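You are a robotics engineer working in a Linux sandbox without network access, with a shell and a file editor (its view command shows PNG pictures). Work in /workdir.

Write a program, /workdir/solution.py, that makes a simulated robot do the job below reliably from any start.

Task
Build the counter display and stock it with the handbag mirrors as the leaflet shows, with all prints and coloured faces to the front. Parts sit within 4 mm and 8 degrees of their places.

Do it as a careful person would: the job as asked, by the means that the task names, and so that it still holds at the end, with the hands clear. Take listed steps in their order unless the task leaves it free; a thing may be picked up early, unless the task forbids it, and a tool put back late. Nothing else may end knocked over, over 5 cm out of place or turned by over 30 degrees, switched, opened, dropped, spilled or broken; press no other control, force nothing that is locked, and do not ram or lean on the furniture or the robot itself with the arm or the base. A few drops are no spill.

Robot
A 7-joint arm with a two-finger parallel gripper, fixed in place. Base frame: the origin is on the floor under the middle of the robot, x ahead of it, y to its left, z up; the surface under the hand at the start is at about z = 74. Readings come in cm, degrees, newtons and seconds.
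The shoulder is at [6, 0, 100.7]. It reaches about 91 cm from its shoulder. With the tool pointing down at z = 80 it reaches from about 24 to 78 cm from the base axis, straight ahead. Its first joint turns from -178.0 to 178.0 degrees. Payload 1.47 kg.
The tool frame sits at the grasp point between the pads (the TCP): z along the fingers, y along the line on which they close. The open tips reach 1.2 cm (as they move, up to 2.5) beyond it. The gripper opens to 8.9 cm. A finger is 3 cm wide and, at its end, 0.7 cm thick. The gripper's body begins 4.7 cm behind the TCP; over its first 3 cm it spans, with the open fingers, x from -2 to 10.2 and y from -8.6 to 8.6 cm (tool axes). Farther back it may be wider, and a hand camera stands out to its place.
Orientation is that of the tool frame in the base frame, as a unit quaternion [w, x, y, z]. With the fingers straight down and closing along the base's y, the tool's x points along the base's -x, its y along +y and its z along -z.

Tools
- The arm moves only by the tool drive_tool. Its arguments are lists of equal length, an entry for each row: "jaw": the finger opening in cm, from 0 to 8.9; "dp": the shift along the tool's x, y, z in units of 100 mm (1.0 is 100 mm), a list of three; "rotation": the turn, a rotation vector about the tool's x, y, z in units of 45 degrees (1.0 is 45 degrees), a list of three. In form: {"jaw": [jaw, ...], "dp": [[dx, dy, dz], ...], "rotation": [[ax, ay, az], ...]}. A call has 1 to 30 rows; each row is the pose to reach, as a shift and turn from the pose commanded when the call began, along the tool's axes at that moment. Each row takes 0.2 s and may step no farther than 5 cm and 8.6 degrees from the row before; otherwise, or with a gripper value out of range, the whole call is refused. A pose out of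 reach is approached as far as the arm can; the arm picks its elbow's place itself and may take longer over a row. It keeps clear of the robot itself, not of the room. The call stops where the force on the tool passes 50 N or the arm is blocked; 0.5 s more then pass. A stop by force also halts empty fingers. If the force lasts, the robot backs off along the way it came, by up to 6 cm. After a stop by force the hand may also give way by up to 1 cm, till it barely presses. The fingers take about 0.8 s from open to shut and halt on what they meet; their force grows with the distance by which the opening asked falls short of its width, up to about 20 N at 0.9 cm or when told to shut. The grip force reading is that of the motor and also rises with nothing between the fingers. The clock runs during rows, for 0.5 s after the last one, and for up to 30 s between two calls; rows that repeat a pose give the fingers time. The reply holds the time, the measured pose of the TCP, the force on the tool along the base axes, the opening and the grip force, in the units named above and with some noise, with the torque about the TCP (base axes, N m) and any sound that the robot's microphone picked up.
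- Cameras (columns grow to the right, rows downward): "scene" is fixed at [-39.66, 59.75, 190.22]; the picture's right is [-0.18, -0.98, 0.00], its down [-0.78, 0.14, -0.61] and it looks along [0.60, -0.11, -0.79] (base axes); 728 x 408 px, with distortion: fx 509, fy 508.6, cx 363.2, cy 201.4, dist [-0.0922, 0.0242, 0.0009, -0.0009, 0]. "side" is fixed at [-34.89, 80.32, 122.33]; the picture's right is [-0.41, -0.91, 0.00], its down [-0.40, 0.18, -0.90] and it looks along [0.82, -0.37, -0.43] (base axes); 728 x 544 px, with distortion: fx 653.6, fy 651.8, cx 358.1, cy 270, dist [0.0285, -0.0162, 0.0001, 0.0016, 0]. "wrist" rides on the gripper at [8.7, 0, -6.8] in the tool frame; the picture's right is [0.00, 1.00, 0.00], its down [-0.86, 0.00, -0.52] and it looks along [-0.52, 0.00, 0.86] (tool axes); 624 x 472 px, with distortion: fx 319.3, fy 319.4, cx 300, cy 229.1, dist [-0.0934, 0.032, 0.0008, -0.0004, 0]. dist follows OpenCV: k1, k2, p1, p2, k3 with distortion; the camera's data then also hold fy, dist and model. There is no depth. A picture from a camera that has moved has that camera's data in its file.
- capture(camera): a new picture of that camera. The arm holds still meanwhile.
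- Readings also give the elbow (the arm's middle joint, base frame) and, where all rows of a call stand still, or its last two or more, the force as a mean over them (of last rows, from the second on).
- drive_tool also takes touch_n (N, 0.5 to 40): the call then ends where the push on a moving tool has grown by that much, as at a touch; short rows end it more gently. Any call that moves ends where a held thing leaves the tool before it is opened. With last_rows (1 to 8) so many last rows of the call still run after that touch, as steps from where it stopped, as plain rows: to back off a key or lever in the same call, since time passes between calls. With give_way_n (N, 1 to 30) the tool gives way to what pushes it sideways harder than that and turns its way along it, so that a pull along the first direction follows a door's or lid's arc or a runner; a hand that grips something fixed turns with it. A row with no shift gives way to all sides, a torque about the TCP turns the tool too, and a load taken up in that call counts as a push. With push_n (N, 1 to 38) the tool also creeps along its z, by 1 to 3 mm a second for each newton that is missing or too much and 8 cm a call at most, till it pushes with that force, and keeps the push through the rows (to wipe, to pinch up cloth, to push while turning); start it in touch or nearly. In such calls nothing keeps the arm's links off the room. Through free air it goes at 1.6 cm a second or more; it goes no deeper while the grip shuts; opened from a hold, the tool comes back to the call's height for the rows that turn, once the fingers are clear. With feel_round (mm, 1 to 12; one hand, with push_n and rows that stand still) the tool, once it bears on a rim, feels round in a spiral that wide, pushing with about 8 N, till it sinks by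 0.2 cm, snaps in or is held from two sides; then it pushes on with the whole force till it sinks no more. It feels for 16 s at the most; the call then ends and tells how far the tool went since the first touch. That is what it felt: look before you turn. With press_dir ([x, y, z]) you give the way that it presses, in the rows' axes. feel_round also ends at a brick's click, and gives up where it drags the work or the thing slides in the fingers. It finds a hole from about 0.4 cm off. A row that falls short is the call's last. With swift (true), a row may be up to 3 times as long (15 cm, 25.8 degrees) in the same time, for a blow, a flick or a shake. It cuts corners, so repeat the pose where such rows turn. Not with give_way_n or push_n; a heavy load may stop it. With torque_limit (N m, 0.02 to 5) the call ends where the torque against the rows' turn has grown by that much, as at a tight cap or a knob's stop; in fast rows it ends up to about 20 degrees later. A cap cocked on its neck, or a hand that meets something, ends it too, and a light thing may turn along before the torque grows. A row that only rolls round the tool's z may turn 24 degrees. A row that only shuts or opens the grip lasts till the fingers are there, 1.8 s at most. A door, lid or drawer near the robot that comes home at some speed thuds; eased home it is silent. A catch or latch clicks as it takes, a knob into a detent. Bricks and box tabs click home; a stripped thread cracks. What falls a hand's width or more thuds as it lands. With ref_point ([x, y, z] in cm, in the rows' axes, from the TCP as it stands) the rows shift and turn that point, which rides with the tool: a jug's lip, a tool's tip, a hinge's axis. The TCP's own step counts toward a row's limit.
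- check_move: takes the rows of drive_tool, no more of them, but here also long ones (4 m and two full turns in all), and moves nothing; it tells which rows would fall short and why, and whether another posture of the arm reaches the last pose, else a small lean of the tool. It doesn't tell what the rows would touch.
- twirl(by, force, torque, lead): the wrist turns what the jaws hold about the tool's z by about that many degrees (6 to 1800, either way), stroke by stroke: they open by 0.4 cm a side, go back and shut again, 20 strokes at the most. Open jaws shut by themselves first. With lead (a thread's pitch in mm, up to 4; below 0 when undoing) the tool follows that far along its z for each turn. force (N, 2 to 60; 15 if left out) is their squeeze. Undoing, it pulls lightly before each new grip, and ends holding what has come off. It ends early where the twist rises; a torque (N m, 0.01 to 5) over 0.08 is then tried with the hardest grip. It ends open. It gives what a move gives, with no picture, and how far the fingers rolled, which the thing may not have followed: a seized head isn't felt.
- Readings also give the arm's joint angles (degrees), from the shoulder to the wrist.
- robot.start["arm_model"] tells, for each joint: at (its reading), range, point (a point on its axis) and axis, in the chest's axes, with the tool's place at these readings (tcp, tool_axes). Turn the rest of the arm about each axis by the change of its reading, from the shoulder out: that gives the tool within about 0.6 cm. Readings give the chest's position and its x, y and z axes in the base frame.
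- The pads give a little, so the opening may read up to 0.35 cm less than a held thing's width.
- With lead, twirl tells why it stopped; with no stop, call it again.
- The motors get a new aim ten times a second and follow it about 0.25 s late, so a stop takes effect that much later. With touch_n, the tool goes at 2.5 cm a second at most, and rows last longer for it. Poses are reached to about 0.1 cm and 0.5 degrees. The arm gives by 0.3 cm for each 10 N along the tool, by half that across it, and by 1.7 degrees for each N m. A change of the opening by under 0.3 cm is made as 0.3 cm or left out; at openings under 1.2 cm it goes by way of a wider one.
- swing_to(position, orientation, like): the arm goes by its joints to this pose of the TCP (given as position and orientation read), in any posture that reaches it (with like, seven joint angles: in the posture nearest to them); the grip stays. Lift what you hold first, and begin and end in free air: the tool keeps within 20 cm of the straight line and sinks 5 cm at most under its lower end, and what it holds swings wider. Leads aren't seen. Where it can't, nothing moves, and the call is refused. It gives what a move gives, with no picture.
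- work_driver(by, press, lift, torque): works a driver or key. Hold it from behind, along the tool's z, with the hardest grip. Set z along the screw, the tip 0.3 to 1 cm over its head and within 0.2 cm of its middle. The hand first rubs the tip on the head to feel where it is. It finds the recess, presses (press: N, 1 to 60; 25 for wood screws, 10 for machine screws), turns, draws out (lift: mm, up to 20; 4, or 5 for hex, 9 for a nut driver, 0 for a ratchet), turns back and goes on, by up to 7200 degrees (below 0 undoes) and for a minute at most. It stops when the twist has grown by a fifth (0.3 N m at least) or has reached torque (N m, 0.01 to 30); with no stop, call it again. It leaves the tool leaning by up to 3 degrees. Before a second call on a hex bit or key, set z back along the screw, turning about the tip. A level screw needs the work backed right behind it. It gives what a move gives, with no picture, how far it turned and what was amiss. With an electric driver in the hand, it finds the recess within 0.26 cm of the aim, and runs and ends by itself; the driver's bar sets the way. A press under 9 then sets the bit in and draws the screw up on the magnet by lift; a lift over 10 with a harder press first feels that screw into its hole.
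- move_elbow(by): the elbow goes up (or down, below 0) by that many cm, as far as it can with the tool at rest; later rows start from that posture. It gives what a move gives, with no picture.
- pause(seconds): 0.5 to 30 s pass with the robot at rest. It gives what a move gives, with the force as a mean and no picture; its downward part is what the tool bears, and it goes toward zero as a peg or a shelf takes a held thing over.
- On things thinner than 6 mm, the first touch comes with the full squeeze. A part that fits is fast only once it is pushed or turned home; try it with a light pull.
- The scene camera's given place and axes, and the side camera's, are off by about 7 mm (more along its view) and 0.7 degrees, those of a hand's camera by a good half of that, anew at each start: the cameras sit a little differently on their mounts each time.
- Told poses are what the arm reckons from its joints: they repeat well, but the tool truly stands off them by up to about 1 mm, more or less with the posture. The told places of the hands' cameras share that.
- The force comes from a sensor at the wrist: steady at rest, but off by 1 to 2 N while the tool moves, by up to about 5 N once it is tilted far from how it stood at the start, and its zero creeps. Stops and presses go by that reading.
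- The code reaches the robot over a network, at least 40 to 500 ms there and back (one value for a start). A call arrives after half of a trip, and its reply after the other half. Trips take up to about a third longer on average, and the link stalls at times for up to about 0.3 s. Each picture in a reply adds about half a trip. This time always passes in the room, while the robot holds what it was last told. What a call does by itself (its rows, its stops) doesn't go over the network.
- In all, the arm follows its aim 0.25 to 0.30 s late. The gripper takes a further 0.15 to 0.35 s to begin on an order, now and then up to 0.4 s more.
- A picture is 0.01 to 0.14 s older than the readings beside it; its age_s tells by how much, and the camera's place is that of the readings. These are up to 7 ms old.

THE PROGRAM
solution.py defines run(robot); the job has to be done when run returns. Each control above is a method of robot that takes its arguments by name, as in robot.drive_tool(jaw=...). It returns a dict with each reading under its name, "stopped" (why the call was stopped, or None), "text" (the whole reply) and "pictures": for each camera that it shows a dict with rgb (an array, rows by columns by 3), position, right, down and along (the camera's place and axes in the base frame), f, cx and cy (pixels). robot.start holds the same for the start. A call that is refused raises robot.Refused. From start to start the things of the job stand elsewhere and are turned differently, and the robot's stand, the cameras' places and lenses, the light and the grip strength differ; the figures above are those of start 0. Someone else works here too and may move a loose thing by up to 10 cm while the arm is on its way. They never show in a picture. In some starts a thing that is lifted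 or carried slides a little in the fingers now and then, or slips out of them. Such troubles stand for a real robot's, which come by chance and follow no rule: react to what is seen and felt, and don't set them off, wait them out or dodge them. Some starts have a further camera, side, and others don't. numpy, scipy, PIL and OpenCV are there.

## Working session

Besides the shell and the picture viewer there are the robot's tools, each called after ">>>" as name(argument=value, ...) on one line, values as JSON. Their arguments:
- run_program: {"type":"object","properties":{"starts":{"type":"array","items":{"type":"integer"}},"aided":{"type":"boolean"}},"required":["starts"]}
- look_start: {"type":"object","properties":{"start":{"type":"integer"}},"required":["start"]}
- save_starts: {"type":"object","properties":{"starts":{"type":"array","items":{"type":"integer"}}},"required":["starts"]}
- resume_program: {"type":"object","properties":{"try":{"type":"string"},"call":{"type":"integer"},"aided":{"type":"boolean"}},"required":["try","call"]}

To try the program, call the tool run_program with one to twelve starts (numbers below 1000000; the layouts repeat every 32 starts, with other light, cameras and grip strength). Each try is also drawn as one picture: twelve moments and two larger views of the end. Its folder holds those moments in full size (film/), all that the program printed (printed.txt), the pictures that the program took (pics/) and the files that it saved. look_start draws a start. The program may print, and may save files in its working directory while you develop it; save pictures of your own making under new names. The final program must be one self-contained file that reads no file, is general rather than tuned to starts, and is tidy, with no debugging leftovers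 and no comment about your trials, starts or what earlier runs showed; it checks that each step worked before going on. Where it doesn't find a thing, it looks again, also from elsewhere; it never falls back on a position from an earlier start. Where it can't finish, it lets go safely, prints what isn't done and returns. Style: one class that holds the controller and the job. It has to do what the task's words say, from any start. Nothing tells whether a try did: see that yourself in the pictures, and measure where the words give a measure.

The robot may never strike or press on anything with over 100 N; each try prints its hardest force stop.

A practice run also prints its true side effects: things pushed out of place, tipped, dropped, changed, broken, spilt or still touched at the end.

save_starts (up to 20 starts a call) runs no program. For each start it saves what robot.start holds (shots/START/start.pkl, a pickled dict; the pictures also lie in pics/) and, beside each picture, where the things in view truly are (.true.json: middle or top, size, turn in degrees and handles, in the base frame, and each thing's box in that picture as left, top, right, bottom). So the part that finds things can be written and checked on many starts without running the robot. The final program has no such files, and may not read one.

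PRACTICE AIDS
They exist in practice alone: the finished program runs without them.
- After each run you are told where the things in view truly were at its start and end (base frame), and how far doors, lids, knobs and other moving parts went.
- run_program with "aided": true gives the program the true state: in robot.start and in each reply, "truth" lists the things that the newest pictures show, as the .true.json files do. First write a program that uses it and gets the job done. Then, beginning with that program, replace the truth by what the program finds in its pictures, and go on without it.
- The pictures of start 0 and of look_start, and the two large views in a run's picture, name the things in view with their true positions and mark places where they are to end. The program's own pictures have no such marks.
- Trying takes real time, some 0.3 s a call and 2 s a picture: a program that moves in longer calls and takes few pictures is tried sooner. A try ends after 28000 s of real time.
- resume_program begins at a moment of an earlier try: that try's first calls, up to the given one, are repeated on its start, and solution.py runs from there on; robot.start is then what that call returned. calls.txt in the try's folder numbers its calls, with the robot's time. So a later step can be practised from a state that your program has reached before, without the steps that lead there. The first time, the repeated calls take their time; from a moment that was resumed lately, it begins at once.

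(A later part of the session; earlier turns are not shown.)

```bash
cd /workdir; sed -n 1400,1660p dev/core.py; cat dev/build.sh; cat dev/exp9.py
```

```text
        hands = [corners(grip.tool @ hand_boxes(grip.width)).reshape(-1, 3) for grip in grips]
        lowest = np.array([(poses[:, 2, :3] @ hand.T).min(1) for hand in hands]).T + [[s.pose[2, 3] + s.give] for s in stations]
        upward = poses[:, 2, :3] @ np.array([grip.tool[:3, 2] for grip in grips]).T
        rough = 5 * (1 + upward) + [[s.cost + self.setbacks[s.name, id(g)] for g in grips] for s in stations]
        rough[(upward > 0.1) | (lowest < self.table)] = np.inf
        costs, settled = rough + np.where(lowest < self.table + 0.4, 1.0, 0.15), np.zeros(rough.shape, bool)
        if part is self.held:
            costs[0], settled[0] = [0 if grip is self.grip else np.inf for grip in grips], True
        handling = np.array([grip.cost for grip in grips])
        for _ in range(4000):
            total, way = self.cheapest_way(costs, handling, len(starts), len(goals), 4 if stopovers else 1)
            if total == np.inf:
                break
            unsettled = [pair for pair in way if not settled[pair]]
            if not unsettled:
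                (start, g), (end, _) = way[:2]
                return SimpleNamespace(part=part, grip=grips[g], start=stations[start], end=stations[end], cost=total)
            for s, g in unsettled:
                costs[s, g], settled[s, g] = rough[s, g] + self.station_cost(part, stations[s], grips[g], obstacles), True
                if costs[s, g] == np.inf:
                    break
        return None

    def plan_for(self, seat):
        """The next move towards filling the seat: with the part in the hand, else with a loose one, else with any."""
        goals = [self.station(seat, turn("z", a)) for a in SYMMETRY.get(seat.kind, [0])]
        spare = [self.held] if self.held else self.spare(seat.kind)
        first = [part for part in spare if part.loose and self.setbacks[id(part), seat.name] < 4]
        for parts in (first, [part for part in spare if not any(part is f for f in first)]):
            moves = [move for part in parts if (move := self.plan_move(part, goals))]
            if not any(move.cost < 10 for move in moves):
                moves += [move for part in parts if (move := self.plan_move(part, goals, self.stopovers(part)))]
            if moves:
                return min(moves, key=lambda move: move.cost)
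        return None

    def spare(self, kind):
        return [t for t in self.known() if t.kind == kind and not t.placed]

    # ------------------------------------------------------------ taking and placing

    def pick(self, move):
        """Take the part as planned and lift it out."""
        part, grip, opening = move.part, move.grip, move.grip.opening + move.start.wider

        def aim():
            self.track(part, self.snap())
            return self.pose(part) @ move.start.spin @ grip.tool

        self.set_jaw(opening)
        self.travel(move.start.pose @ grip.tool @ frame(z=-STANDOFF))
        goal = aim()
        self.glide(goal @ frame(z=-STANDOFF + 2))
        if not self.glide(goal, 0.5, touch_n=6) and apart(self.tool, goal)[0] > 0.3:
            self.glide(goal @ frame(z=-STANDOFF))
            aim()
            raise Trouble(f"the fingers met something beside the {part.kind}")
        self.glide(aim(), 1.0)
        self.set_jaw(0)
        if abs(self.gap - grip.width) > min(0.5, 0.6 * grip.width):
            self.let_go(opening)
            self.lose(part, "was missed by the fingers")
        offset = untwist(inv(self.tool @ grip.pinch) @ self.pose(part) @ move.start.spin @ grip.tool @ grip.pinch)
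        part.hints, taken = [self.pose(part), move.end.pose], self.aim
        part.on, part.rel = self.hand, grip.pinch @ twist(offset * [1, 0, 1, 0, 1, 0]) @ inv(grip.tool @ grip.pinch)
        self.grip, self.hold = grip, part.rel
        lifted = self.glide(frame(z=DEPTH[part.kind] + 1.5) @ self.aim, 0.6)
        view = self.snap()
        if part.loose:
            self.hold = self.fit([part], [view], (0.1, 0.1, 0.1, 1.5, 3, 2.5), grip.pinch).pose
        if not (lifted and self.check_hold(part, view)):
            self.glide(taken, 0.3, touch_n=5)
            self.put(part, self.pose(part), None)
            self.let_go(opening)
            self.lose(part, "did not come up as it should")

    def let_go(self, opening):
        self.set_jaw(opening)
        self.glide(self.aim @ frame(z=-STANDOFF), 1.5)

    def insert(self, part, seat, spin):
        """Carry the part over its seat and lower it till it stands."""
        depth, hosts = seat.depth, [host.part for host, _ in seat.hosts if host.part is not None]

        def above(height):
            return self.seat_pose(seat) @ frame(z=height) @ spin @ inv(part.rel)

        def look():
            view = self.snap()
            for host in hosts[:1]:
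                self.refresh(self.root(host), view)
            for host in hosts:
                if host.on is not None:
                    self.refine(host, view)
            self.check_hold(part, view)

        self.travel(above(depth + 5))
        look()
        self.glide(above(depth + 3.5))
        self.glide(above(depth + 0.7), 0.5, touch_n=8)
        for offset in SEARCH:
            look()
            if apart(self.tool, above(depth + 0.7))[1] > 0.45:
                self.glide(above(depth + 0.7), 0.5, touch_n=8)
            across = self.tool[:3, 1]
            miss = (self.seat_pose(seat) @ spin - self.pose(part))[:3, 3]
            miss += offset[0] * np.cross([0, 0, 1], across) + offset[1] * across
            home = frame(*miss + (self.tool - self.aim)[:3, 3]) @ self.aim
            touched = not (self.glide(frame(z=depth + 0.4) @ home, 0.5, touch_n=8)
                           and self.glide(frame(z=-0.8) @ home, 0.1, touch_n=5))
            short = (self.pose(part) - self.seat_pose(seat) @ spin)[2, 3]
            if not hosts or touched and short < min(1.2, max(0.45 * depth, depth - 0.55)):
                return
            self.glide(above(depth + 0.7), 0.5)
        raise Trouble(f"the {part.kind} does not go in")

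    def carrier(self, seat):
        return seat.hosts[0][0].part if len(seat.hosts) == 1 else self.base

    def set_down(self, move):
        """Set the held part down at the end of the move, and see that it stays there."""
        part, seat, spin = move.part, move.end.seat, move.end.spin
        part.hints = [part.hints[0], move.end.pose]
        self.insert(part, seat, spin)
        self.put(part, self.seat_pose(seat) @ spin, self.carrier(seat))
        part.loose = part.on is None
        self.let_go(move.grip.opening)
        self.track(part, self.snap())

    def claim(self, seat):
        """Count a part that stands in the seat as placed; whether there is one."""
        for part in self.spare(seat.kind):
            offset = inv(self.seat_pose(seat)) @ self.pose(part)
            distance, angle = min((apart(turn("z", a), offset) for a in SYMMETRY.get(seat.kind, [0])), key=lambda d: d[1])
            if part is not self.held and distance < 0.35 and angle < 16 and offset[2, 2] > np.cos(6 * DEG):
                spin = turn("z", -heading(offset[:3, 0]) if seat.kind == "post" else 180 * (offset[0, 0] < 0))
                self.put(part, self.pose(part) @ spin, self.carrier(seat))
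                seat.part, part.placed, part.loose = part, True, False
                return True
        return False

    def fill(self, seat):
        """Bring a part to the seat, starting afresh after each mishap from how things stand then."""
        mishaps, move = 0, True
        for _ in range(30):
            blamed = None
            try:
                if mishaps:
                    self.rise()
                for thing in [t for t in self.things if t.lost]:
                    needed = thing.kind not in GRIPS or thing.kind == seat.kind and (move is None or not self.spare(seat.kind))
                    if thing.searches < (3 if needed else 1):
                        self.find(thing)
                if self.base.lost or self.claim(seat) or mishaps > 12:
                    break
                move = self.plan_for(seat)
                if move is None:
                    if any(t.lost and t.kind == seat.kind and t.searches < 3 for t in self.things):
                        continue
                    print(f"{seat.name.capitalize()}: there is no way to bring a {seat.kind}.")
                    break
                if not self.held:
                    blamed = move.start
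                    self.pick(move)
                blamed = move.end
                self.set_down(move)
            except (Trouble, self.robot.Refused) as trouble:
                print(f"{seat.name.capitalize()}: {trouble}.")
                mishaps += 1
                if blamed and not self.base.lost:
                    self.setbacks[blamed.name, id(move.grip)] += 12 if self.held else 2
                    self.setbacks[id(move.part), seat.name] += 1
        self.stow()

    def stow(self):
        """Put away a part that is still in the hand."""
        for _ in range(4):
            move = self.held and self.plan_move(self.held, self.stopovers(self.held))
            if not move:
                return
            try:
                self.rise()
                self.set_down(move)
            except (Trouble, self.robot.Refused):
                self.setbacks[move.end.name, id(move.grip)] += 12

    # ------------------------------------------------------------ the whole job

    def list_seats(self):
        """The leaflet's steps in their order: each part's name and kind, and where it stands on what."""
        def add(name, kind, *hosts):
            self.seats.append(SimpleNamespace(name=name, kind=kind, hosts=hosts, depth=DEPTH[kind], part=None))
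            return self.seats[-1]

        base, hands = SimpleNamespace(part=self.base), (("left", -1), ("right", 1))
        sides = [add(f"{name} side", "side", (base, frame(11.2 * s, 0, DECK + 0.1))) for name, s in hands]
        steps = {level: add(f"{level} step", "step", *[(side, frame(0, y, z)) for side in sides])
                 for level, (y, z) in zip(("bottom", "middle", "top"), LEDGES)}
        posts = [add(f"{name} post", "post", (base, frame(8.5 * s, 8, DECK - DEPTH["post"]))) for name, s in hands]
        add("price ticket", "ticket", (base, frame(0, -8.2, DECK - DEPTH["ticket"])))
        add("header sign", "header", *[(post, frame(z=16.3)) for post in posts])
        for level, colours in ROWS.items():
            for colour, x in zip(colours, (-6.7, 0, 6.7)):
                add(f"{colour} mirror of the {level} row", colour, (steps[level], frame(x, 0, 0.6)))

    def inspect(self):
        """Look the display over from all sides, and clear each seat whose part is not seen in it."""
        views = self.look_round(apply(self.pose(self.base), [0, 0, 9]), 32)
        fit = self.fit(self.family(self.base), views, (0.2, 0.2, 0.1, 0.15, 0.15, 0.5))
        if fit.share < 0.35:
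            self.lose(self.base, "is not where it was")
        self.base.rel = fit.pose
        for seat in self.seats:
            part = seat.part
            if part is not None and (part.kind in FRONTS):
                fit = self.fit([part], views, (0.1, 0.1, 0.1, 1, 1, 1))
                if fit.count > 60 and fit.share < 0.3:
                    seat.part, part.placed = None, False
                    self.lose(part, "is not in its place")

    def build(self):
        """Fill the seats in their order, and go over them again as long as the inspection finds fault."""
        for _ in range(3):
            for seat in self.seats:
                if seat.part is None and all(host.part for host, _ in seat.hosts) and not self.held:
                    self.fill(seat)
            try:
                if self.base.lost and not self.find(self.base):
                    return
                self.inspect()
                return
            except (Trouble, self.robot.Refused) as trouble:
                print(f"Inspection: {trouble}.")

    def withdraw(self):
        """Take the hand up and away from the work."""
        try:
            self.rise()
            self.travel(frame(self.shoulder[0] + 32, 0, self.table + 42) @ downward(180))
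        except (Trouble, self.robot.Refused) as trouble:
            print(f"Withdrawing: {trouble}.")

    def run(self):
        if self.survey():
            self.list_seats()
            self.build()
        self.withdraw()
        undone = [seat.name for seat in self.seats if seat.part is None] if self.seats else ["the whole display"]
        print(f"Not done: {', '.join(undone)}." if undone else "The display is built and stocked.")


def run(robot):
    DisplayBuilder(robot).run()
#!/bin/bash
cd /workdir
if [ -n "$1" ]; then cat dev/core.py dev/hooks.py dev/$1.py > solution.py; else cp dev/core.py solution.py; fi
python3 -m py_compile solution.py && wc -l solution.py; date
ODDS = {'side': .45, 'step': .3, 'post': .45, 'ticket': .6, 'header': .6}
class Dropper(Dev):
    doom = None; calls = 0
    def pick(self, move):
        self.doom, self.calls = None, 0
        if not hasattr(move.part, 'dropped') and self.rng.random() < ODDS.get(move.part.kind, .45):
            self.doom = self.rng.choice(['lift', 'lift', 'rise', 'swing'])
        move.part.dropped = True
        super().pick(move)
    def drop(self, before, after):
        print('  DROP', self.held.kind, self.doom); self.doom = None
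        path = [*before, *after][-30:]; n = len(path) - len(after)
        rows = np.array([untwist(inv(self.aim) @ p) for p in path])
        self.take_reply(self.robot.drive_tool(jaw=[0.0] * n + [min(8.9, self.gap + 0.7)] * len(after), dp=(rows[:, :3] / 10).tolist(), rotation=(rows[:, 3:] / (45 * DEG)).tolist()))
        self.aim = self.tool
        self.take_reply(self.robot.pause(seconds=1))
        self.lose(self.held, 'was dropped')
    def follow(self, poses, **o):
        if self.held and self.doom:
            self.calls += 1
            if self.doom == 'lift' and self.calls == 1:
                k = self.rng.integers(2, 5); self.drop(poses[:k], [*poses[k:], poses[-1]][:3])
            if self.doom == 'rise' and self.calls == 2:
                k = self.rng.integers(0, 3); self.drop(poses[:k], [*poses[k:], poses[-1], poses[-1]][:3])
        return super().follow(poses, **o)
    def swing(self, goal, end):
        if self.held and self.doom:
            n = int(np.abs(end - self.joints).sum() / (6 * DEG)) + 6
            P = [self.forward(q)[0] for q in np.linspace(self.joints, end, n)[1:]]
            ok = all(apart(a, b)[0] < 4.9 and apart(a, b)[1] < 8.5 for a, b in zip([self.aim] + P, P))
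            if ok:
                k = self.rng.integers(0, min(n - 3, 27)); self.drop(P[:k], P[k:k + 3])
        return super().swing(goal, end)
def run(robot):
    b = Dropper(robot); b.rng = np.random.default_rng(int(abs(b.joints[0]) * 1e4 + np.asarray(robot.start['pictures']['wrist']['rgb']).sum() % 1000)); b.run()
```

```bash
cd /workdir; dev/build.sh; cat dev/hooks.py; cat dev/st.py; cat dev/mv.py
```

```text
1652 solution.py
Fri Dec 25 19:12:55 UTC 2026


# ======== development hooks
import pickle, time, os
np.set_printoptions(precision=3, suppress=True, linewidth=170)
def p6(T):
    d = untwist(T); return np.round(np.r_[d[:3], d[3:] / DEG], 2).tolist()
MID = {'side': 3.85, 'step': 0.9, 'post': 9.65, 'ticket': 1.6, 'header': 2.75}
class Dev(DisplayBuilder):
    nv = 0
    def take_reply(self, r):
        self.last = r
        extra = [l for l in r['text'].split('\n') if l.split(':')[0] not in r or 'sound' in l.split(':')[0] or 'heard' in l]
        if extra or r['stopped']: print('   reply t', r['t'], (r['stopped'] or '')[:70], extra)
        return super().take_reply(r)
    def glide(self, goal, pace=3.0, **o):
        r = super().glide(goal, pace, **o)
        if 'touch_n' in o and getattr(self, 'verbose', 1): print('     glide', pace, o, 'err', p6(frame(*(self.tool[:3,3]-goal[:3,3])) @ twist(np.r_[0,0,0,untwist(self.tool @ inv(goal))[3:]])), 'F', self.force)
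        return r
    def plan_for(self, seat):
        t0 = time.time(); p = super().plan_for(seat)
        if p is None: return p
        G = p.start.pose @ p.grip.tool; E = p.end.pose @ p.grip.tool
        print(f" plan {p.part.kind} -> {p.end.name} cost {p.cost:.2f} pinch {p6(p.grip.tool @ p.grip.pinch)[:3]} w {p.grip.width} gcost {p.grip.cost} look {np.round(p.grip.tool[:3,0],2)} z {np.round(p.grip.tool[:3,2],2)} worldz {np.round(G[:3,2],2)} -> {np.round(E[:3,2],2)} open {p.grip.opening} {time.time()-t0:.1f}s")
        return p
    def fill(self, seat):
        print('\n==', seat.name, 't', self.last['t']); super().fill(seat)
    def inspect(self):
        print('\n== inspect', 't', self.last['t']); super().inspect()
    def search(self, thing, views, centre, radius):
        q = getattr(self, 'quiet', 0); self.quiet = 1; t0 = time.time(); r = super().search(thing, views, centre, radius); self.quiet = q
        print(f"  search {thing.kind} r {radius} v{[v.n for v in views]} share {r.share:.2f} n {r.count} {p6(r.pose)} {time.time()-t0:.1f}s {self.true_off(thing, r.pose, views)}"); return r
    def true_off(self, thing, pose, views):
        T = [t for v in views for t in (getattr(v, 'truth', None) or [])]
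        if not T: return ''
        c = apply(pose, [0, 0, MID.get(thing.kind, 3.0)]); t = min(T, key=lambda t: np.linalg.norm(c - t['centre']))
        return f"TRUE {t['name']} off {np.round(t['centre'] - c, 2)} tilt {t['tilt']} vs {np.arccos(min(1, pose[2, 2])) / DEG:.0f}"
    def right_way_round(self, thing, views):
        self.quiet = 1; r = super().right_way_round(thing, views); self.quiet = 0
        print(f"  found? {thing.kind} v{[v.n for v in views]} share {r.share:.2f} n {r.count} {p6(r.pose)} {self.true_off(thing, r.pose, views)}"); return r
    def set_jaw(self, o):
        super().set_jaw(o)
        if o == 0: print('     shut', self.gap, self.last['grip_force'], self.force)
    def insert(self, part, seat, spin):
        super().insert(part, seat, spin); print('     seated', p6(inv(self.seat_pose(seat) @ spin) @ self.pose(part)))
    def snap(self, camera='wrist'):
        rep = self.robot.capture(camera=camera)
        v = self.view_from(rep['pictures'][camera], camera == 'wrist'); self.hand.rel = v.tool; v.n = self.nv; self.nv += 1
        T = rep.get('truth'); T = v.truth = T if T is None or isinstance(T, list) else T['things']
        if T and self.riders(self.hand):
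            p = self.riders(self.hand)[0]; c = apply(self.pose(p), [0, 0, MID.get(p.kind, 3.0)])
            t = min(T, key=lambda t: np.linalg.norm(c - t['centre']))
            print(f"     TRUTH v{v.n} {t['name']} off(tool axes) {np.round((t['centre'] - c) @ self.tool[:3, :3], 2)} dz {t['centre'][2] - c[2]:.2f} tilt {t['tilt']} vs {np.arccos(min(1, self.pose(p)[2, 2])) / DEG:.0f} yaw {(t['yaw'] - heading(self.pose(p)[:, 0]) + 90) % 180 - 90:.0f} gap {self.gap}")
        os.makedirs('v', exist_ok=True)
        ix = lambda t: None if t is None else -1 if t is self.hand else [i for i, u in enumerate(self.things) if u is t][0]
        pickle.dump(dict(view={k: x for k, x in vars(v).items() if k not in ('linear', 'maps')}, mount=self.mount_error, table=self.table, t=self.last['t'],
                         things=[(t.kind, t.rel, ix(t.on), t.placed) for t in self.things]), open(f'v/{v.n:03d}.pkl', 'wb'))
        return v
    def fit(self, group, views, spread, axes=None, start=None, calibrate=False, hunt=True):
        t0 = time.time(); th = group[0]
        before = start if start is not None else th.rel if th.on is self.hand else self.pose(th)
        r = super().fit(group, views, spread, axes, start, calibrate, hunt)
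        ax = before if axes is None else axes
        if getattr(self, 'quiet', 0): return r
        print(f"   fit {th.kind}{'*' if th.on is self.hand else ''}+{len(group)-1} v{[getattr(v,'n',-1) for v in views]} share {r.share:.2f} n {r.count} d {p6(inv(ax) @ r.pose @ inv(before) @ ax)} sd {np.round(np.sqrt(np.diag(r.doubt))/[1,1,1,DEG,DEG,DEG],2).tolist()} {time.time()-t0:.1f}s")
        return r
    def locate(self, thing, views, *a, **k):
        self.quiet = 1; t0 = time.time(); r = super().locate(thing, views, *a, **k); self.quiet = 0
        print('  locate', thing.kind, r, p6(thing.rel), f'{time.time()-t0:.1f}s'); return r

import builtins as _b, sys as _s
_log = open('log.txt', 'w')
def print(*a):
    _b.print(*a, file=_log, flush=True)
    if str(a[0])[:1] == '!' or str(a[0])[:8] in ('Not done', 'The disp'): _b.print(*a)
"""story of a run: st.py RUN [START] [verbose]"""
import sys,re,glob
V=len(sys.argv)>3
for f in sorted(glob.glob(f'/workdir/runs/{int(sys.argv[1]):03d}_start{sys.argv[2] if len(sys.argv)>2 else "*"}/log.txt')):
    print('##',f.split('/')[-2])
    for blk in open(f).read().split('\n== ')[1:]:
        L=blk.split('\n'); o=[]; n=0; bad=False
        for l in L[1:]+['END']:
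            if "glide 0.1 {" in l: n+=1; continue
            if l.startswith(('  DROP','  found?',' plan','     seated','  nudge')) or l[:1].isupper():
                if n>2: o.append(f'[{n} tries]'); bad|=n>3
                n=0
            if l.startswith('  DROP'): o.append('DROP:'+l.split()[2]); bad=True
            elif l.startswith('  found?'):
                m=re.search(r'v\[(\d+).*share (\S+)',l); t=re.search(r'off \[(.*)\] tilt (\d+) vs (\d+)',l)
                o.append(f'F(v{m[1]} {m[2]}'+(f' {sum(float(x)**2 for x in t[1].split())**.5:.1f} {t[2]}:{t[3]})' if t else ')'))
            elif l.startswith(' plan'):
                m=re.search(r'-> (.*) cost (\S+).* w (\S+) gcost (\S+)',l); o.append(f'>{m[1] if m[1][:4] in ("slot","spot") else "seat"} c{float(m[2]):.0f} w{m[3]}g{float(m[4]):.0f}')
            elif l.startswith('  nudge'): o.append(l.strip())
            elif l[:1].isupper() and l!='END' and 'was dropped' not in l and not l.startswith(('The display is','Not done')): o.append('<'+l.split(': ')[-1].replace('the ','')[:34]+'>'); bad=True
        if bad: print('  ',''.join(w[:3] for w in L[0].split(' t ')[0].replace('mirror of the','').replace('row','').split()),' '.join(o))
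"""mv.py "[(run,view),...]" cols scale overlay"""
from vs import *
a=sys.argv; ims=[]
for r,n in eval(a[1]):
    b,v=load(r,n); im=np.ascontiguousarray(draw(b,v,float(a[3]),None if int(a[4]) else []))
    cv2.putText(im,f'{r}:{n}',(5,18),0,.6,(255,0,0),2); ims.append(im)
sheet(ims,int(a[2]))
```

>>> run_program(starts=[100,101,102,103,104,105])

```text
start 100: the program ran to its end; ended at 826 s after 509 calls; force stops 0; side effects: none; picture: runs/021_start100/film.png
truly, at the start (base frame, cm): display base middle [44.0, 29.6, 75.0], turned -49.0 degrees; stepped side middle [29.9, 59.6, 80.4], turned -35.0 degrees; sign post middle [24.8, 61.9, 84.3], turned 145.0 degrees; stepped side middle [34.1, 56.7, 80.4], turned -35.0 degrees; sign post middle [24.9, 67.6, 84.3], turned 145.0 degrees; slotted step middle [49.5, 2.9, 74.9], turned -44.0 degrees; slotted step middle [65.6, -3.1, 74.9], turned -40.0 degrees; slotted step middle [66.2, 9.0, 74.9], turned -45.0 degrees; header sign middle [77.8, 26.8, 76.7], turned -53.0 degrees; price ticket middle [70.0, 14.8, 76.5], turned -45.0 degrees; handbag mirror middle [7.4, 44.8, 77.6], turned -43.0 degrees; handbag mirror middle [10.3, 47.9, 77.6], turned -43.0 degrees; handbag mirror middle [13.2, 51.0, 77.6], turned -43.0 degrees; handbag mirror middle [15.8, 42.8, 77.6], turned -43.0 degrees; handbag mirror middle [18.7, 45.8, 77.6], turned -43.0 degrees; handbag mirror middle [12.9, 39.7, 77.6], turned -43.0 degrees
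truly, at the end (base frame, cm): display base middle [44.0, 29.6, 75.0], turned -49.0 degrees; stepped side middle [51.4, 21.1, 80.1], turned -49.0 degrees; sign post middle [44.5, 41.2, 84.4], turned -169.0 degrees; stepped side middle [36.7, 38.0, 80.1], turned -49.0 degrees; sign post middle [55.6, 28.3, 84.4], turned -20.0 degrees; slotted step middle [40.9, 26.9, 79.0], turned 131.0 degrees; slotted step middle [44.1, 29.5, 82.0], turned 131.0 degrees; slotted step middle [47.3, 32.3, 85.0], turned -49.0 degrees; header sign middle [50.1, 34.8, 93.9], turned -49.0 degrees; price ticket middle [37.7, 24.2, 76.8], turned -50.0 degrees; handbag mirror middle [48.5, 24.4, 84.7], turned -49.0 degrees; handbag mirror middle [51.7, 27.3, 87.7], turned -49.0 degrees; handbag mirror middle [42.9, 37.4, 87.7], turned -50.0 degrees; handbag mirror middle [39.6, 34.5, 84.7], turned -49.0 degrees; handbag mirror middle [44.1, 29.5, 84.7], turned -49.0 degrees; handbag mirror middle [47.4, 32.3, 87.7], turned -49.0 degrees
The display is built and stocked.

start 101: the program ran to its end; ended at 857 s after 512 calls; force stops 0; side effects: none; picture: runs/021_start101/film.png
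truly, at the start (base frame, cm): display base middle [40.6, -10.7, 75.0], turned 89.0 degrees; stepped side middle [55.9, 16.2, 80.4], turned -92.0 degrees; sign post middle [55.1, 21.8, 84.3], turned 88.0 degrees; stepped side middle [55.7, 11.2, 80.4], turned -92.0 degrees; sign post middle [60.0, 24.8, 84.3], turned 88.0 degrees; slotted step middle [31.9, -40.8, 74.9], turned -90.0 degrees; slotted step middle [38.9, -43.0, 74.9], turned -89.0 degrees; slotted step middle [46.1, -43.5, 74.9], turned -94.0 degrees; header sign middle [70.7, -41.1, 76.7], turned -95.0 degrees; price ticket middle [53.6, -40.1, 76.5], turned -90.0 degrees; handbag mirror middle [35.9, 27.5, 77.6], turned -95.0 degrees; handbag mirror middle [40.1, 27.1, 77.6], turned -95.0 degrees; handbag mirror middle [44.2, 26.7, 77.6], turned -95.0 degrees; handbag mirror middle [39.3, 19.6, 77.6], turned -95.0 degrees; handbag mirror middle [43.5, 19.2, 77.6], turned -95.0 degrees; handbag mirror middle [35.2, 20.0, 77.6], turned -95.0 degrees
truly, at the end (base frame, cm): display base middle [40.6, -10.7, 75.0], turned 89.0 degrees; stepped side middle [40.9, 0.5, 80.1], turned 88.0 degrees; sign post middle [32.4, -19.0, 84.5], turned -31.0 degrees; stepped side middle [40.4, -22.0, 80.1], turned 89.0 degrees; sign post middle [32.8, -2.0, 84.5], turned -122.0 degrees; slotted step middle [36.5, -10.7, 85.0], turned -91.0 degrees; slotted step middle [44.9, -10.9, 79.0], turned -91.0 degrees; slotted step middle [40.7, -10.8, 82.0], turned -91.0 degrees; header sign middle [32.6, -10.5, 93.9], turned 88.0 degrees; price ticket middle [48.8, -11.0, 76.8], turned 88.0 degrees; handbag mirror middle [36.5, -10.6, 87.7], turned 89.0 degrees; handbag mirror middle [36.7, -4.0, 87.7], turned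 88.0 degrees; handbag mirror middle [36.4, -17.4, 87.7], turned 89.0 degrees; handbag mirror middle [40.6, -17.4, 84.7], turned 89.0 degrees; handbag mirror middle [40.8, -10.8, 84.7], turned 89.0 degrees; handbag mirror middle [40.9, -4.1, 84.7], turned 89.0 degrees
The display is built and stocked.

start 102: the program ran to its end; ended at 766 s after 492 calls; force stops 0; side effects: none; picture: runs/021_start102/film.png
truly, at the start (base frame, cm): display base middle [51.8, -9.3, 75.0], turned -171.0 degrees; stepped side middle [59.5, 18.1, 80.4], turned -59.0 degrees; sign post middle [55.8, 22.2, 84.3], turned 121.0 degrees; stepped side middle [62.0, 13.8, 80.4], turned -59.0 degrees; sign post middle [58.2, 27.5, 84.3], turned 121.0 degrees; slotted step middle [31.9, -51.2, 74.9], turned 100.0 degrees; slotted step middle [40.9, -39.7, 74.9], turned -91.0 degrees; slotted step middle [47.4, -41.0, 74.9], turned -91.0 degrees; header sign middle [67.0, -49.6, 76.7], turned 107.0 degrees; price ticket middle [53.5, -39.1, 76.5], turned -92.0 degrees; handbag mirror middle [31.5, 27.8, 77.6], turned -88.0 degrees; handbag mirror middle [35.7, 27.9, 77.6], turned -88.0 degrees; handbag mirror middle [39.9, 28.1, 77.6], turned -88.0 degrees; handbag mirror middle [36.0, 20.4, 77.6], turned -88.0 degrees; handbag mirror middle [40.2, 20.6, 77.6], turned -88.0 degrees; handbag mirror middle [31.8, 20.3, 77.6], turned -88.0 degrees
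truly, at the end (base frame, cm): display base middle [51.8, -9.3, 75.0], turned -171.0 degrees; stepped side middle [40.7, -11.0, 80.1], turned -171.0 degrees; sign post middle [44.6, -18.5, 84.4], turned -141.0 degrees; stepped side middle [62.9, -7.6, 80.1], turned -171.0 degrees; sign post middle [61.4, -16.0, 84.4], turned 9.0 degrees; slotted step middle [51.9, -9.3, 82.0], turned -171.0 degrees; slotted step middle [51.2, -5.1, 79.0], turned 9.0 degrees; slotted step middle [52.5, -13.4, 85.0], turned -171.0 degrees; header sign middle [53.0, -17.2, 93.9], turned -171.0 degrees; price ticket middle [50.6, -1.2, 76.8], turned -171.0 degrees; handbag mirror middle [52.5, -13.4, 87.7], turned -172.0 degrees; handbag mirror middle [45.9, -14.5, 87.7], turned -172.0 degrees; handbag mirror middle [59.1, -12.4, 87.7], turned -172.0 degrees; handbag mirror middle [58.5, -8.4, 84.7], turned -171.0 degrees; handbag mirror middle [51.9, -9.3, 84.7], turned -172.0 degrees; handbag mirror middle [45.3, -10.3, 84.7], turned -171.0 degrees
The display is built and stocked.

start 103: the program ran to its end; ended at 1078 s after 584 calls; force stops 0; side effects: none; picture: runs/021_start103/film.png
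truly, at the start (base frame, cm): display base middle [49.9, -10.3, 75.0], turned -84.0 degrees; stepped side middle [61.1, 20.6, 80.4], turned -58.0 degrees; sign post middle [57.4, 24.7, 84.3], turned 122.0 degrees; stepped side middle [63.8, 16.3, 80.4], turned -58.0 degrees; sign post middle [59.7, 29.9, 84.3], turned 122.0 degrees; slotted step middle [33.5, -36.5, 74.9], turned -91.0 degrees; slotted step middle [39.8, -39.5, 74.9], turned -92.0 degrees; slotted step middle [46.1, -39.1, 74.9], turned -91.0 degrees; header sign middle [67.4, -50.5, 76.7], turned 86.0 degrees; price ticket middle [53.0, -38.9, 76.5], turned -90.0 degrees; handbag mirror middle [33.1, 29.4, 77.6], turned -80.0 degrees; handbag mirror middle [37.2, 30.1, 77.6], turned -80.0 degrees; handbag mirror middle [41.3, 30.9, 77.6], turned -80.0 degrees; handbag mirror middle [38.5, 22.7, 77.6], turned -80.0 degrees; handbag mirror middle [42.7, 23.5, 77.6], turned -80.0 degrees; handbag mirror middle [34.4, 22.0, 77.6], turned -80.0 degrees
truly, at the end (base frame, cm): display base middle [49.9, -10.3, 75.0], turned -84.0 degrees; stepped side middle [51.0, -21.4, 80.1], turned -84.0 degrees; sign post middle [58.6, -17.9, 84.4], turned -54.0 degrees; stepped side middle [48.8, 0.9, 80.1], turned -84.0 degrees; sign post middle [57.0, -1.0, 84.4], turned 42.0 degrees; slotted step middle [49.9, -10.2, 82.0], turned 95.0 degrees; slotted step middle [45.8, -10.6, 79.0], turned -85.0 degrees; slotted step middle [54.2, -9.8, 85.0], turned -84.0 degrees; header sign middle [57.8, -9.4, 93.9], turned -85.0 degrees; price ticket middle [41.7, -11.1, 76.8], turned -84.0 degrees; handbag mirror middle [54.1, -9.8, 87.7], turned -84.0 degrees; handbag mirror middle [54.8, -16.5, 87.7], turned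 -84.0 degrees; handbag mirror middle [53.5, -3.2, 87.7], turned -85.0 degrees; handbag mirror middle [49.3, -3.5, 84.7], turned -84.0 degrees; handbag mirror middle [49.9, -10.2, 84.7], turned -84.0 degrees; handbag mirror middle [50.5, -16.9, 84.7], turned -84.0 degrees
Blue mirror of the top row: the blue slipped out of the fingers.
Pink mirror of the bottom row: the pink slipped out of the fingers.
The display is built and stocked.

start 104: the program ran to its end; ended at 1031 s after 525 calls; force stops 0; side effects: none; picture: runs/021_start104/film.png
truly, at the start (base frame, cm): display base middle [38.1, 35.4, 75.0], turned 21.0 degrees; stepped side middle [28.4, 64.4, 80.4], turned -27.0 degrees; sign post middle [23.1, 66.0, 84.3], turned 153.0 degrees; stepped side middle [32.9, 62.1, 80.4], turned -27.0 degrees; sign post middle [22.4, 71.7, 84.3], turned 153.0 degrees; slotted step middle [50.0, 0.7, 74.9], turned -44.0 degrees; slotted step middle [54.4, 8.9, 74.9], turned -39.0 degrees; slotted step middle [60.9, 12.1, 74.9], turned -44.0 degrees; header sign middle [69.4, 30.4, 76.7], turned -51.0 degrees; price ticket middle [66.5, 15.9, 76.5], turned -48.0 degrees; handbag mirror middle [0.3, 49.2, 77.6], turned -45.0 degrees; handbag mirror middle [3.3, 52.2, 77.6], turned -45.0 degrees; handbag mirror middle [6.2, 55.1, 77.6], turned -45.0 degrees; handbag mirror middle [8.5, 46.8, 77.6], turned -45.0 degrees; handbag mirror middle [11.5, 49.8, 77.6], turned -45.0 degrees; handbag mirror middle [5.6, 43.9, 77.6], turned -45.0 degrees
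truly, at the end (base frame, cm): display base middle [38.1, 35.4, 75.0], turned 21.0 degrees; stepped side middle [48.5, 39.5, 80.1], turned 22.0 degrees; sign post middle [27.3, 39.8, 84.4], turned -98.0 degrees; stepped side middle [27.7, 31.4, 80.1], turned 21.0 degrees; sign post middle [43.1, 46.0, 84.4], turned 81.0 degrees; slotted step middle [36.6, 39.4, 85.0], turned -159.0 degrees; slotted step middle [39.7, 31.6, 79.0], turned 21.0 degrees; slotted step middle [38.1, 35.5, 82.0], turned 21.0 degrees; header sign middle [35.2, 43.0, 93.9], turned 21.0 degrees; price ticket middle [41.1, 27.8, 76.8], turned 21.0 degrees; handbag mirror middle [36.7, 39.4, 87.7], turned 21.0 degrees; handbag mirror middle [42.9, 41.9, 87.7], turned 21.0 degrees; handbag mirror middle [30.4, 37.0, 87.7], turned 21.0 degrees; handbag mirror middle [32.0, 33.1, 84.7], turned 22.0 degrees; handbag mirror middle [38.2, 35.5, 84.7], turned 22.0 degrees; handbag mirror middle [44.4, 38.0, 84.7], turned 22.0 degrees
Bottom step: the step is not where it was.
The display is built and stocked.

start 105: the program ran to its end; ended at 951 s after 498 calls; force stops 0; side effects: none; picture: runs/021_start105/film.png
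truly, at the start (base frame, cm): display base middle [42.0, -11.5, 75.0], turned -94.0 degrees; stepped side middle [53.1, 17.8, 80.4], turned -83.0 degrees; sign post middle [51.5, 23.2, 84.3], turned 97.0 degrees; stepped side middle [53.7, 12.9, 80.4], turned -83.0 degrees; sign post middle [55.9, 26.9, 84.3], turned 97.0 degrees; slotted step middle [25.5, -43.6, 74.9], turned -88.0 degrees; slotted step middle [33.7, -46.8, 74.9], turned -80.0 degrees; slotted step middle [45.4, -47.8, 74.9], turned -99.0 degrees; header sign middle [60.6, -10.0, 76.7], turned 82.0 degrees; price ticket middle [55.3, -46.4, 76.5], turned -79.0 degrees; handbag mirror middle [30.7, 24.8, 77.6], turned -85.0 degrees; handbag mirror middle [34.8, 25.1, 77.6], turned -85.0 degrees; handbag mirror middle [39.0, 25.5, 77.6], turned -85.0 degrees; handbag mirror middle [35.5, 17.7, 77.6], turned -85.0 degrees; handbag mirror middle [39.7, 18.0, 77.6], turned -85.0 degrees; handbag mirror middle [31.3, 17.3, 77.6], turned -85.0 degrees
truly, at the end (base frame, cm): display base middle [42.0, -11.5, 75.0], turned -94.0 degrees; stepped side middle [41.2, -22.7, 80.1], turned -94.0 degrees; sign post middle [49.3, -20.5, 84.4], turned 86.0 degrees; stepped side middle [42.8, -0.3, 80.1], turned -94.0 degrees; sign post middle [50.6, -3.6, 84.4], turned 86.0 degrees; slotted step middle [46.2, -11.9, 85.0], turned 86.0 degrees; slotted step middle [42.0, -11.5, 82.0], turned -94.0 degrees; slotted step middle [37.8, -11.2, 79.0], turned 86.0 degrees; header sign middle [50.0, -12.1, 93.9], turned -94.0 degrees; price ticket middle [33.8, -10.9, 76.8], turned -94.0 degrees; handbag mirror middle [46.1, -11.9, 87.7], turned -94.0 degrees; handbag mirror middle [45.7, -18.5, 87.7], turned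 -94.0 degrees; handbag mirror middle [46.6, -5.2, 87.7], turned -94.0 degrees; handbag mirror middle [42.5, -4.8, 84.7], turned -95.0 degrees; handbag mirror middle [42.0, -11.6, 84.7], turned -95.0 degrees; handbag mirror middle [41.5, -18.3, 84.7], turned -94.0 degrees
The display is built and stocked.
```

View /workdir/runs/021_start103/film.png

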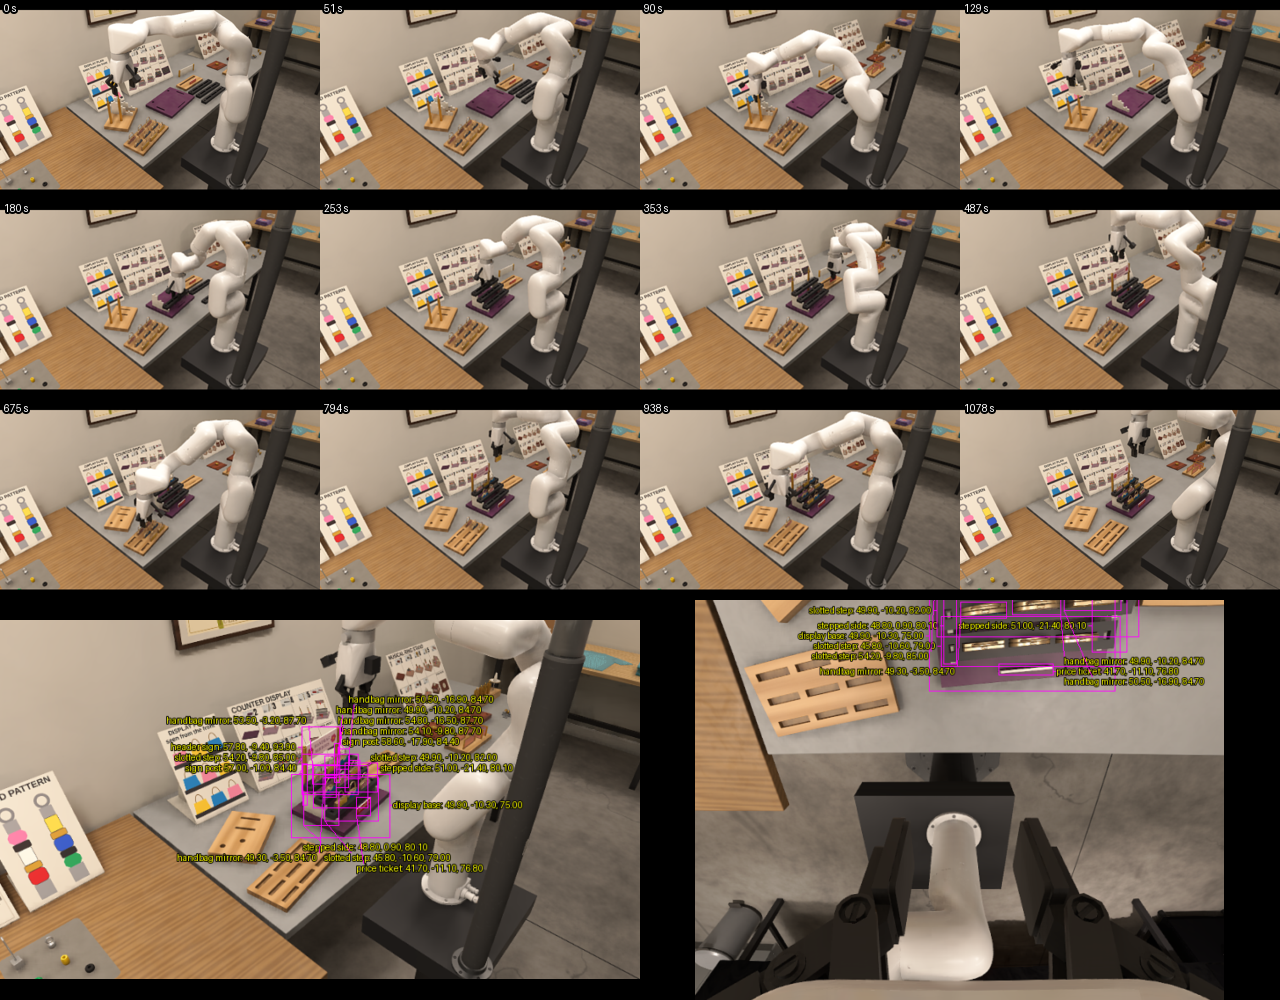

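```bash
cd /workdir; cp solution.py dev/core_021.py; python3 dev/st.py 20 0 | cut -c1-900; ls runs/021_start103 runs/021_start103/film; cat dev/vs.py
```

```text
## 020_start0
   lefsid >seat c0 w0.8g0 DROP:lift F(v19 0.86 0.1 7:7) >seat c1 w0.8g0
   botste >seat c1 w3.6g0 DROP:lift F(v41 0.92 0.2 0:0) >seat c0 w3.6g0
   midste >seat c1 w3.6g0 DROP:lift F(v57 0.91 0.1 0:0) >seat c1 w3.6g0
   lefpos >seat c0 w1.4g0 DROP:lift F(v77 0.80 0.1 0:0) >seat c0 w1.4g0
   heasig >seat c0 w0.5g0 DROP:lift F(v102 0.90 0.2 0:1) >seat c0 w0.5g0
   yeltop >seat c1 w3.4g0 DROP:lift F(v123 0.70 0.1 0:1) >seat c1 w3.4g0
   blutop >seat c1 w3.4g0 DROP:swing F(v140 0.71 0.3 90:90) >seat c1 w3.4g0
   pinmid >seat c0 w3.4g0 DROP:swing F(v164 0.76 0.2 90:90) >slot 4 c17 w3.4g5 <pink was missed by fingers.> F(v174 0.77 0.2 90:90) >slot 5 c18 w3.4g5 <pink was missed by fingers.> F(v184 0.77 0.3 90:90) >slot 5 c20 w3.4g5 <pink was missed by fingers.> F(v194 0.77 0.3 90:90) >seat c1 w3.4g0 <pink is not in its place.> F(v203 0.58 6.8 90:5) F(v211 0.65 6.8 90:16) >seat c2 w3.4g0
   yelmid >seat c0 w3.4g0 DROP:lift F(v227 0.70 0.2 0:3) >seat c1 w3.4g0
   yelbot >seat c0 w3.4g0 DROP:swing F(v244 0.74 15.1 0:90) >spot 0 c26 w3.4g3 >slot 5 c15 w3.4g3 >seat c1 w3.4g0
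   blubot <there is no way to bring a blue.>
runs/021_start103:
calls.txt
film
film.png
pics
printed.txt
solution.py

runs/021_start103/film:
00_0s.png
01_51s.png
02_90s.png
03_129s.png
04_180s.png
05_253s.png
06_353s.png
07_487s.png
08_675s.png
09_794s.png
10_938s.png
11_1078s.png
"""contact sheet of a run's saved views: vs.py RUN "[ids]" [cols] [scale] [overlay]"""
import sys, glob, pickle, numpy as np, cv2
sys.path.insert(0,'/workdir/dev'); sys.path.insert(0,'/workdir/tmp')
import core as C
from core import *
from types import SimpleNamespace as NS
class R:
    start=pickle.load(open('/workdir/shots/16/start.pkl','rb'))
def rundir(r):
    r=str(r).split('_'); return sorted(glob.glob(f'/workdir/runs/{int(r[0]):03d}_start'+(r[1] if len(r)>1 else '*')))[0]
def load(r,n,b=None):
    d=pickle.load(open(f'{rundir(r)}/v/{n:03d}.pkl','rb'))
    b=b or DisplayBuilder(R); v=NS(**d['view']); v.maps=None
    v.linear=cv2.GaussianBlur((v.rgb.astype(np.float32)/255)**2.2,(0,0),0.65)
    b.mount_error=d['mount']; b.table=d['table']; b.hand.rel=v.tool; b.things=[]; b.gap=v.gap
    for k,rel,on,pl in d['things']: b.add(k,rel).placed=pl
    for t,(k,rel,on,pl) in zip(b.things,d['things']): t.on=None if on is None else b.hand if on==-1 else b.things[on]
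    return b,v
def draw(b,v,sc=1,things=None,crop=None):
    im=v.rgb; x0=y0=0
    if crop is not None: x0,y0,x1,y1=crop; im=im[y0:y1,x0:x1]
    im=cv2.resize(im,None,fx=sc,fy=sc,interpolation=cv2.INTER_CUBIC if sc>1 else cv2.INTER_AREA)
    for t in (b.things if things is None else things):
        P=b.pose(t); s=b.outline(v,moved(P,t.model.edges),np.concatenate([P@grown(t.model.boxes,-.015),b.blockers(v,[t])]))
        for p in s.pixels: cv2.circle(im,tuple((((p-[x0,y0]+.5)*sc-.5)*16).astype(int).tolist()),12 if sc>1.5 else 6,(0,255,0),-1,cv2.LINE_AA,4)
    return im
def sheet(ims,cols,path='/workdir/tmp/a.png'):
    h=max(i.shape[0] for i in ims); w=max(i.shape[1] for i in ims)
    S=np.zeros((h*((len(ims)+cols-1)//cols),w*cols,3),np.uint8)
    for k,i in enumerate(ims): S[k//cols*h:k//cols*h+i.shape[0],k%cols*w:k%cols*w+i.shape[1]]=i
    cv2.imwrite(path,S[...,::-1])
if __name__=='__main__':
    a=sys.argv; ids=list(eval(a[2])); cols=int(a[3]) if len(a)>3 else 3; sc=float(a[4]) if len(a)>4 else 1; ov=int(a[5]) if len(a)>5 else 0
    crop=eval(a[6]) if len(a)>6 else None
    ims=[]
    for n in ids:
        b,v=load(a[1],n); im=draw(b,v,sc,None if ov else [],crop); im=np.ascontiguousarray(im)
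        cv2.putText(im,str(n),(5,18),0,.6,(255,0,0),2); ims.append(im)
    sheet(ims,cols)
def ortho(b,v,P,x0,x1,y0,y1,res=60,grid=True):
    """plane z=0 of P"""
    X,Y=np.meshgrid(np.arange(x0,x1,1/res),np.arange(y1,y0,-1/res))
    px,ok=b.project(v,apply(P,np.stack([X,Y,0*X],-1)))
    im=cv2.remap(v.rgb,px.astype(np.float32),None,cv2.INTER_CUBIC); im[~ok]=0
    im=(255*(im/255.)**.7).astype(np.uint8)
    if grid:
        for x in np.arange(np.ceil(x0*2)/2,x1,.5):
            for y in np.arange(np.ceil(y0*2)/2,y1,.5): cv2.circle(im,(int(round((x-x0)*res)),int(round((y1-y)*res))),2 if x%1==0 and y%1==0 else 1,(0,255,0) if x*y else (255,0,0),-1)
    return im
```

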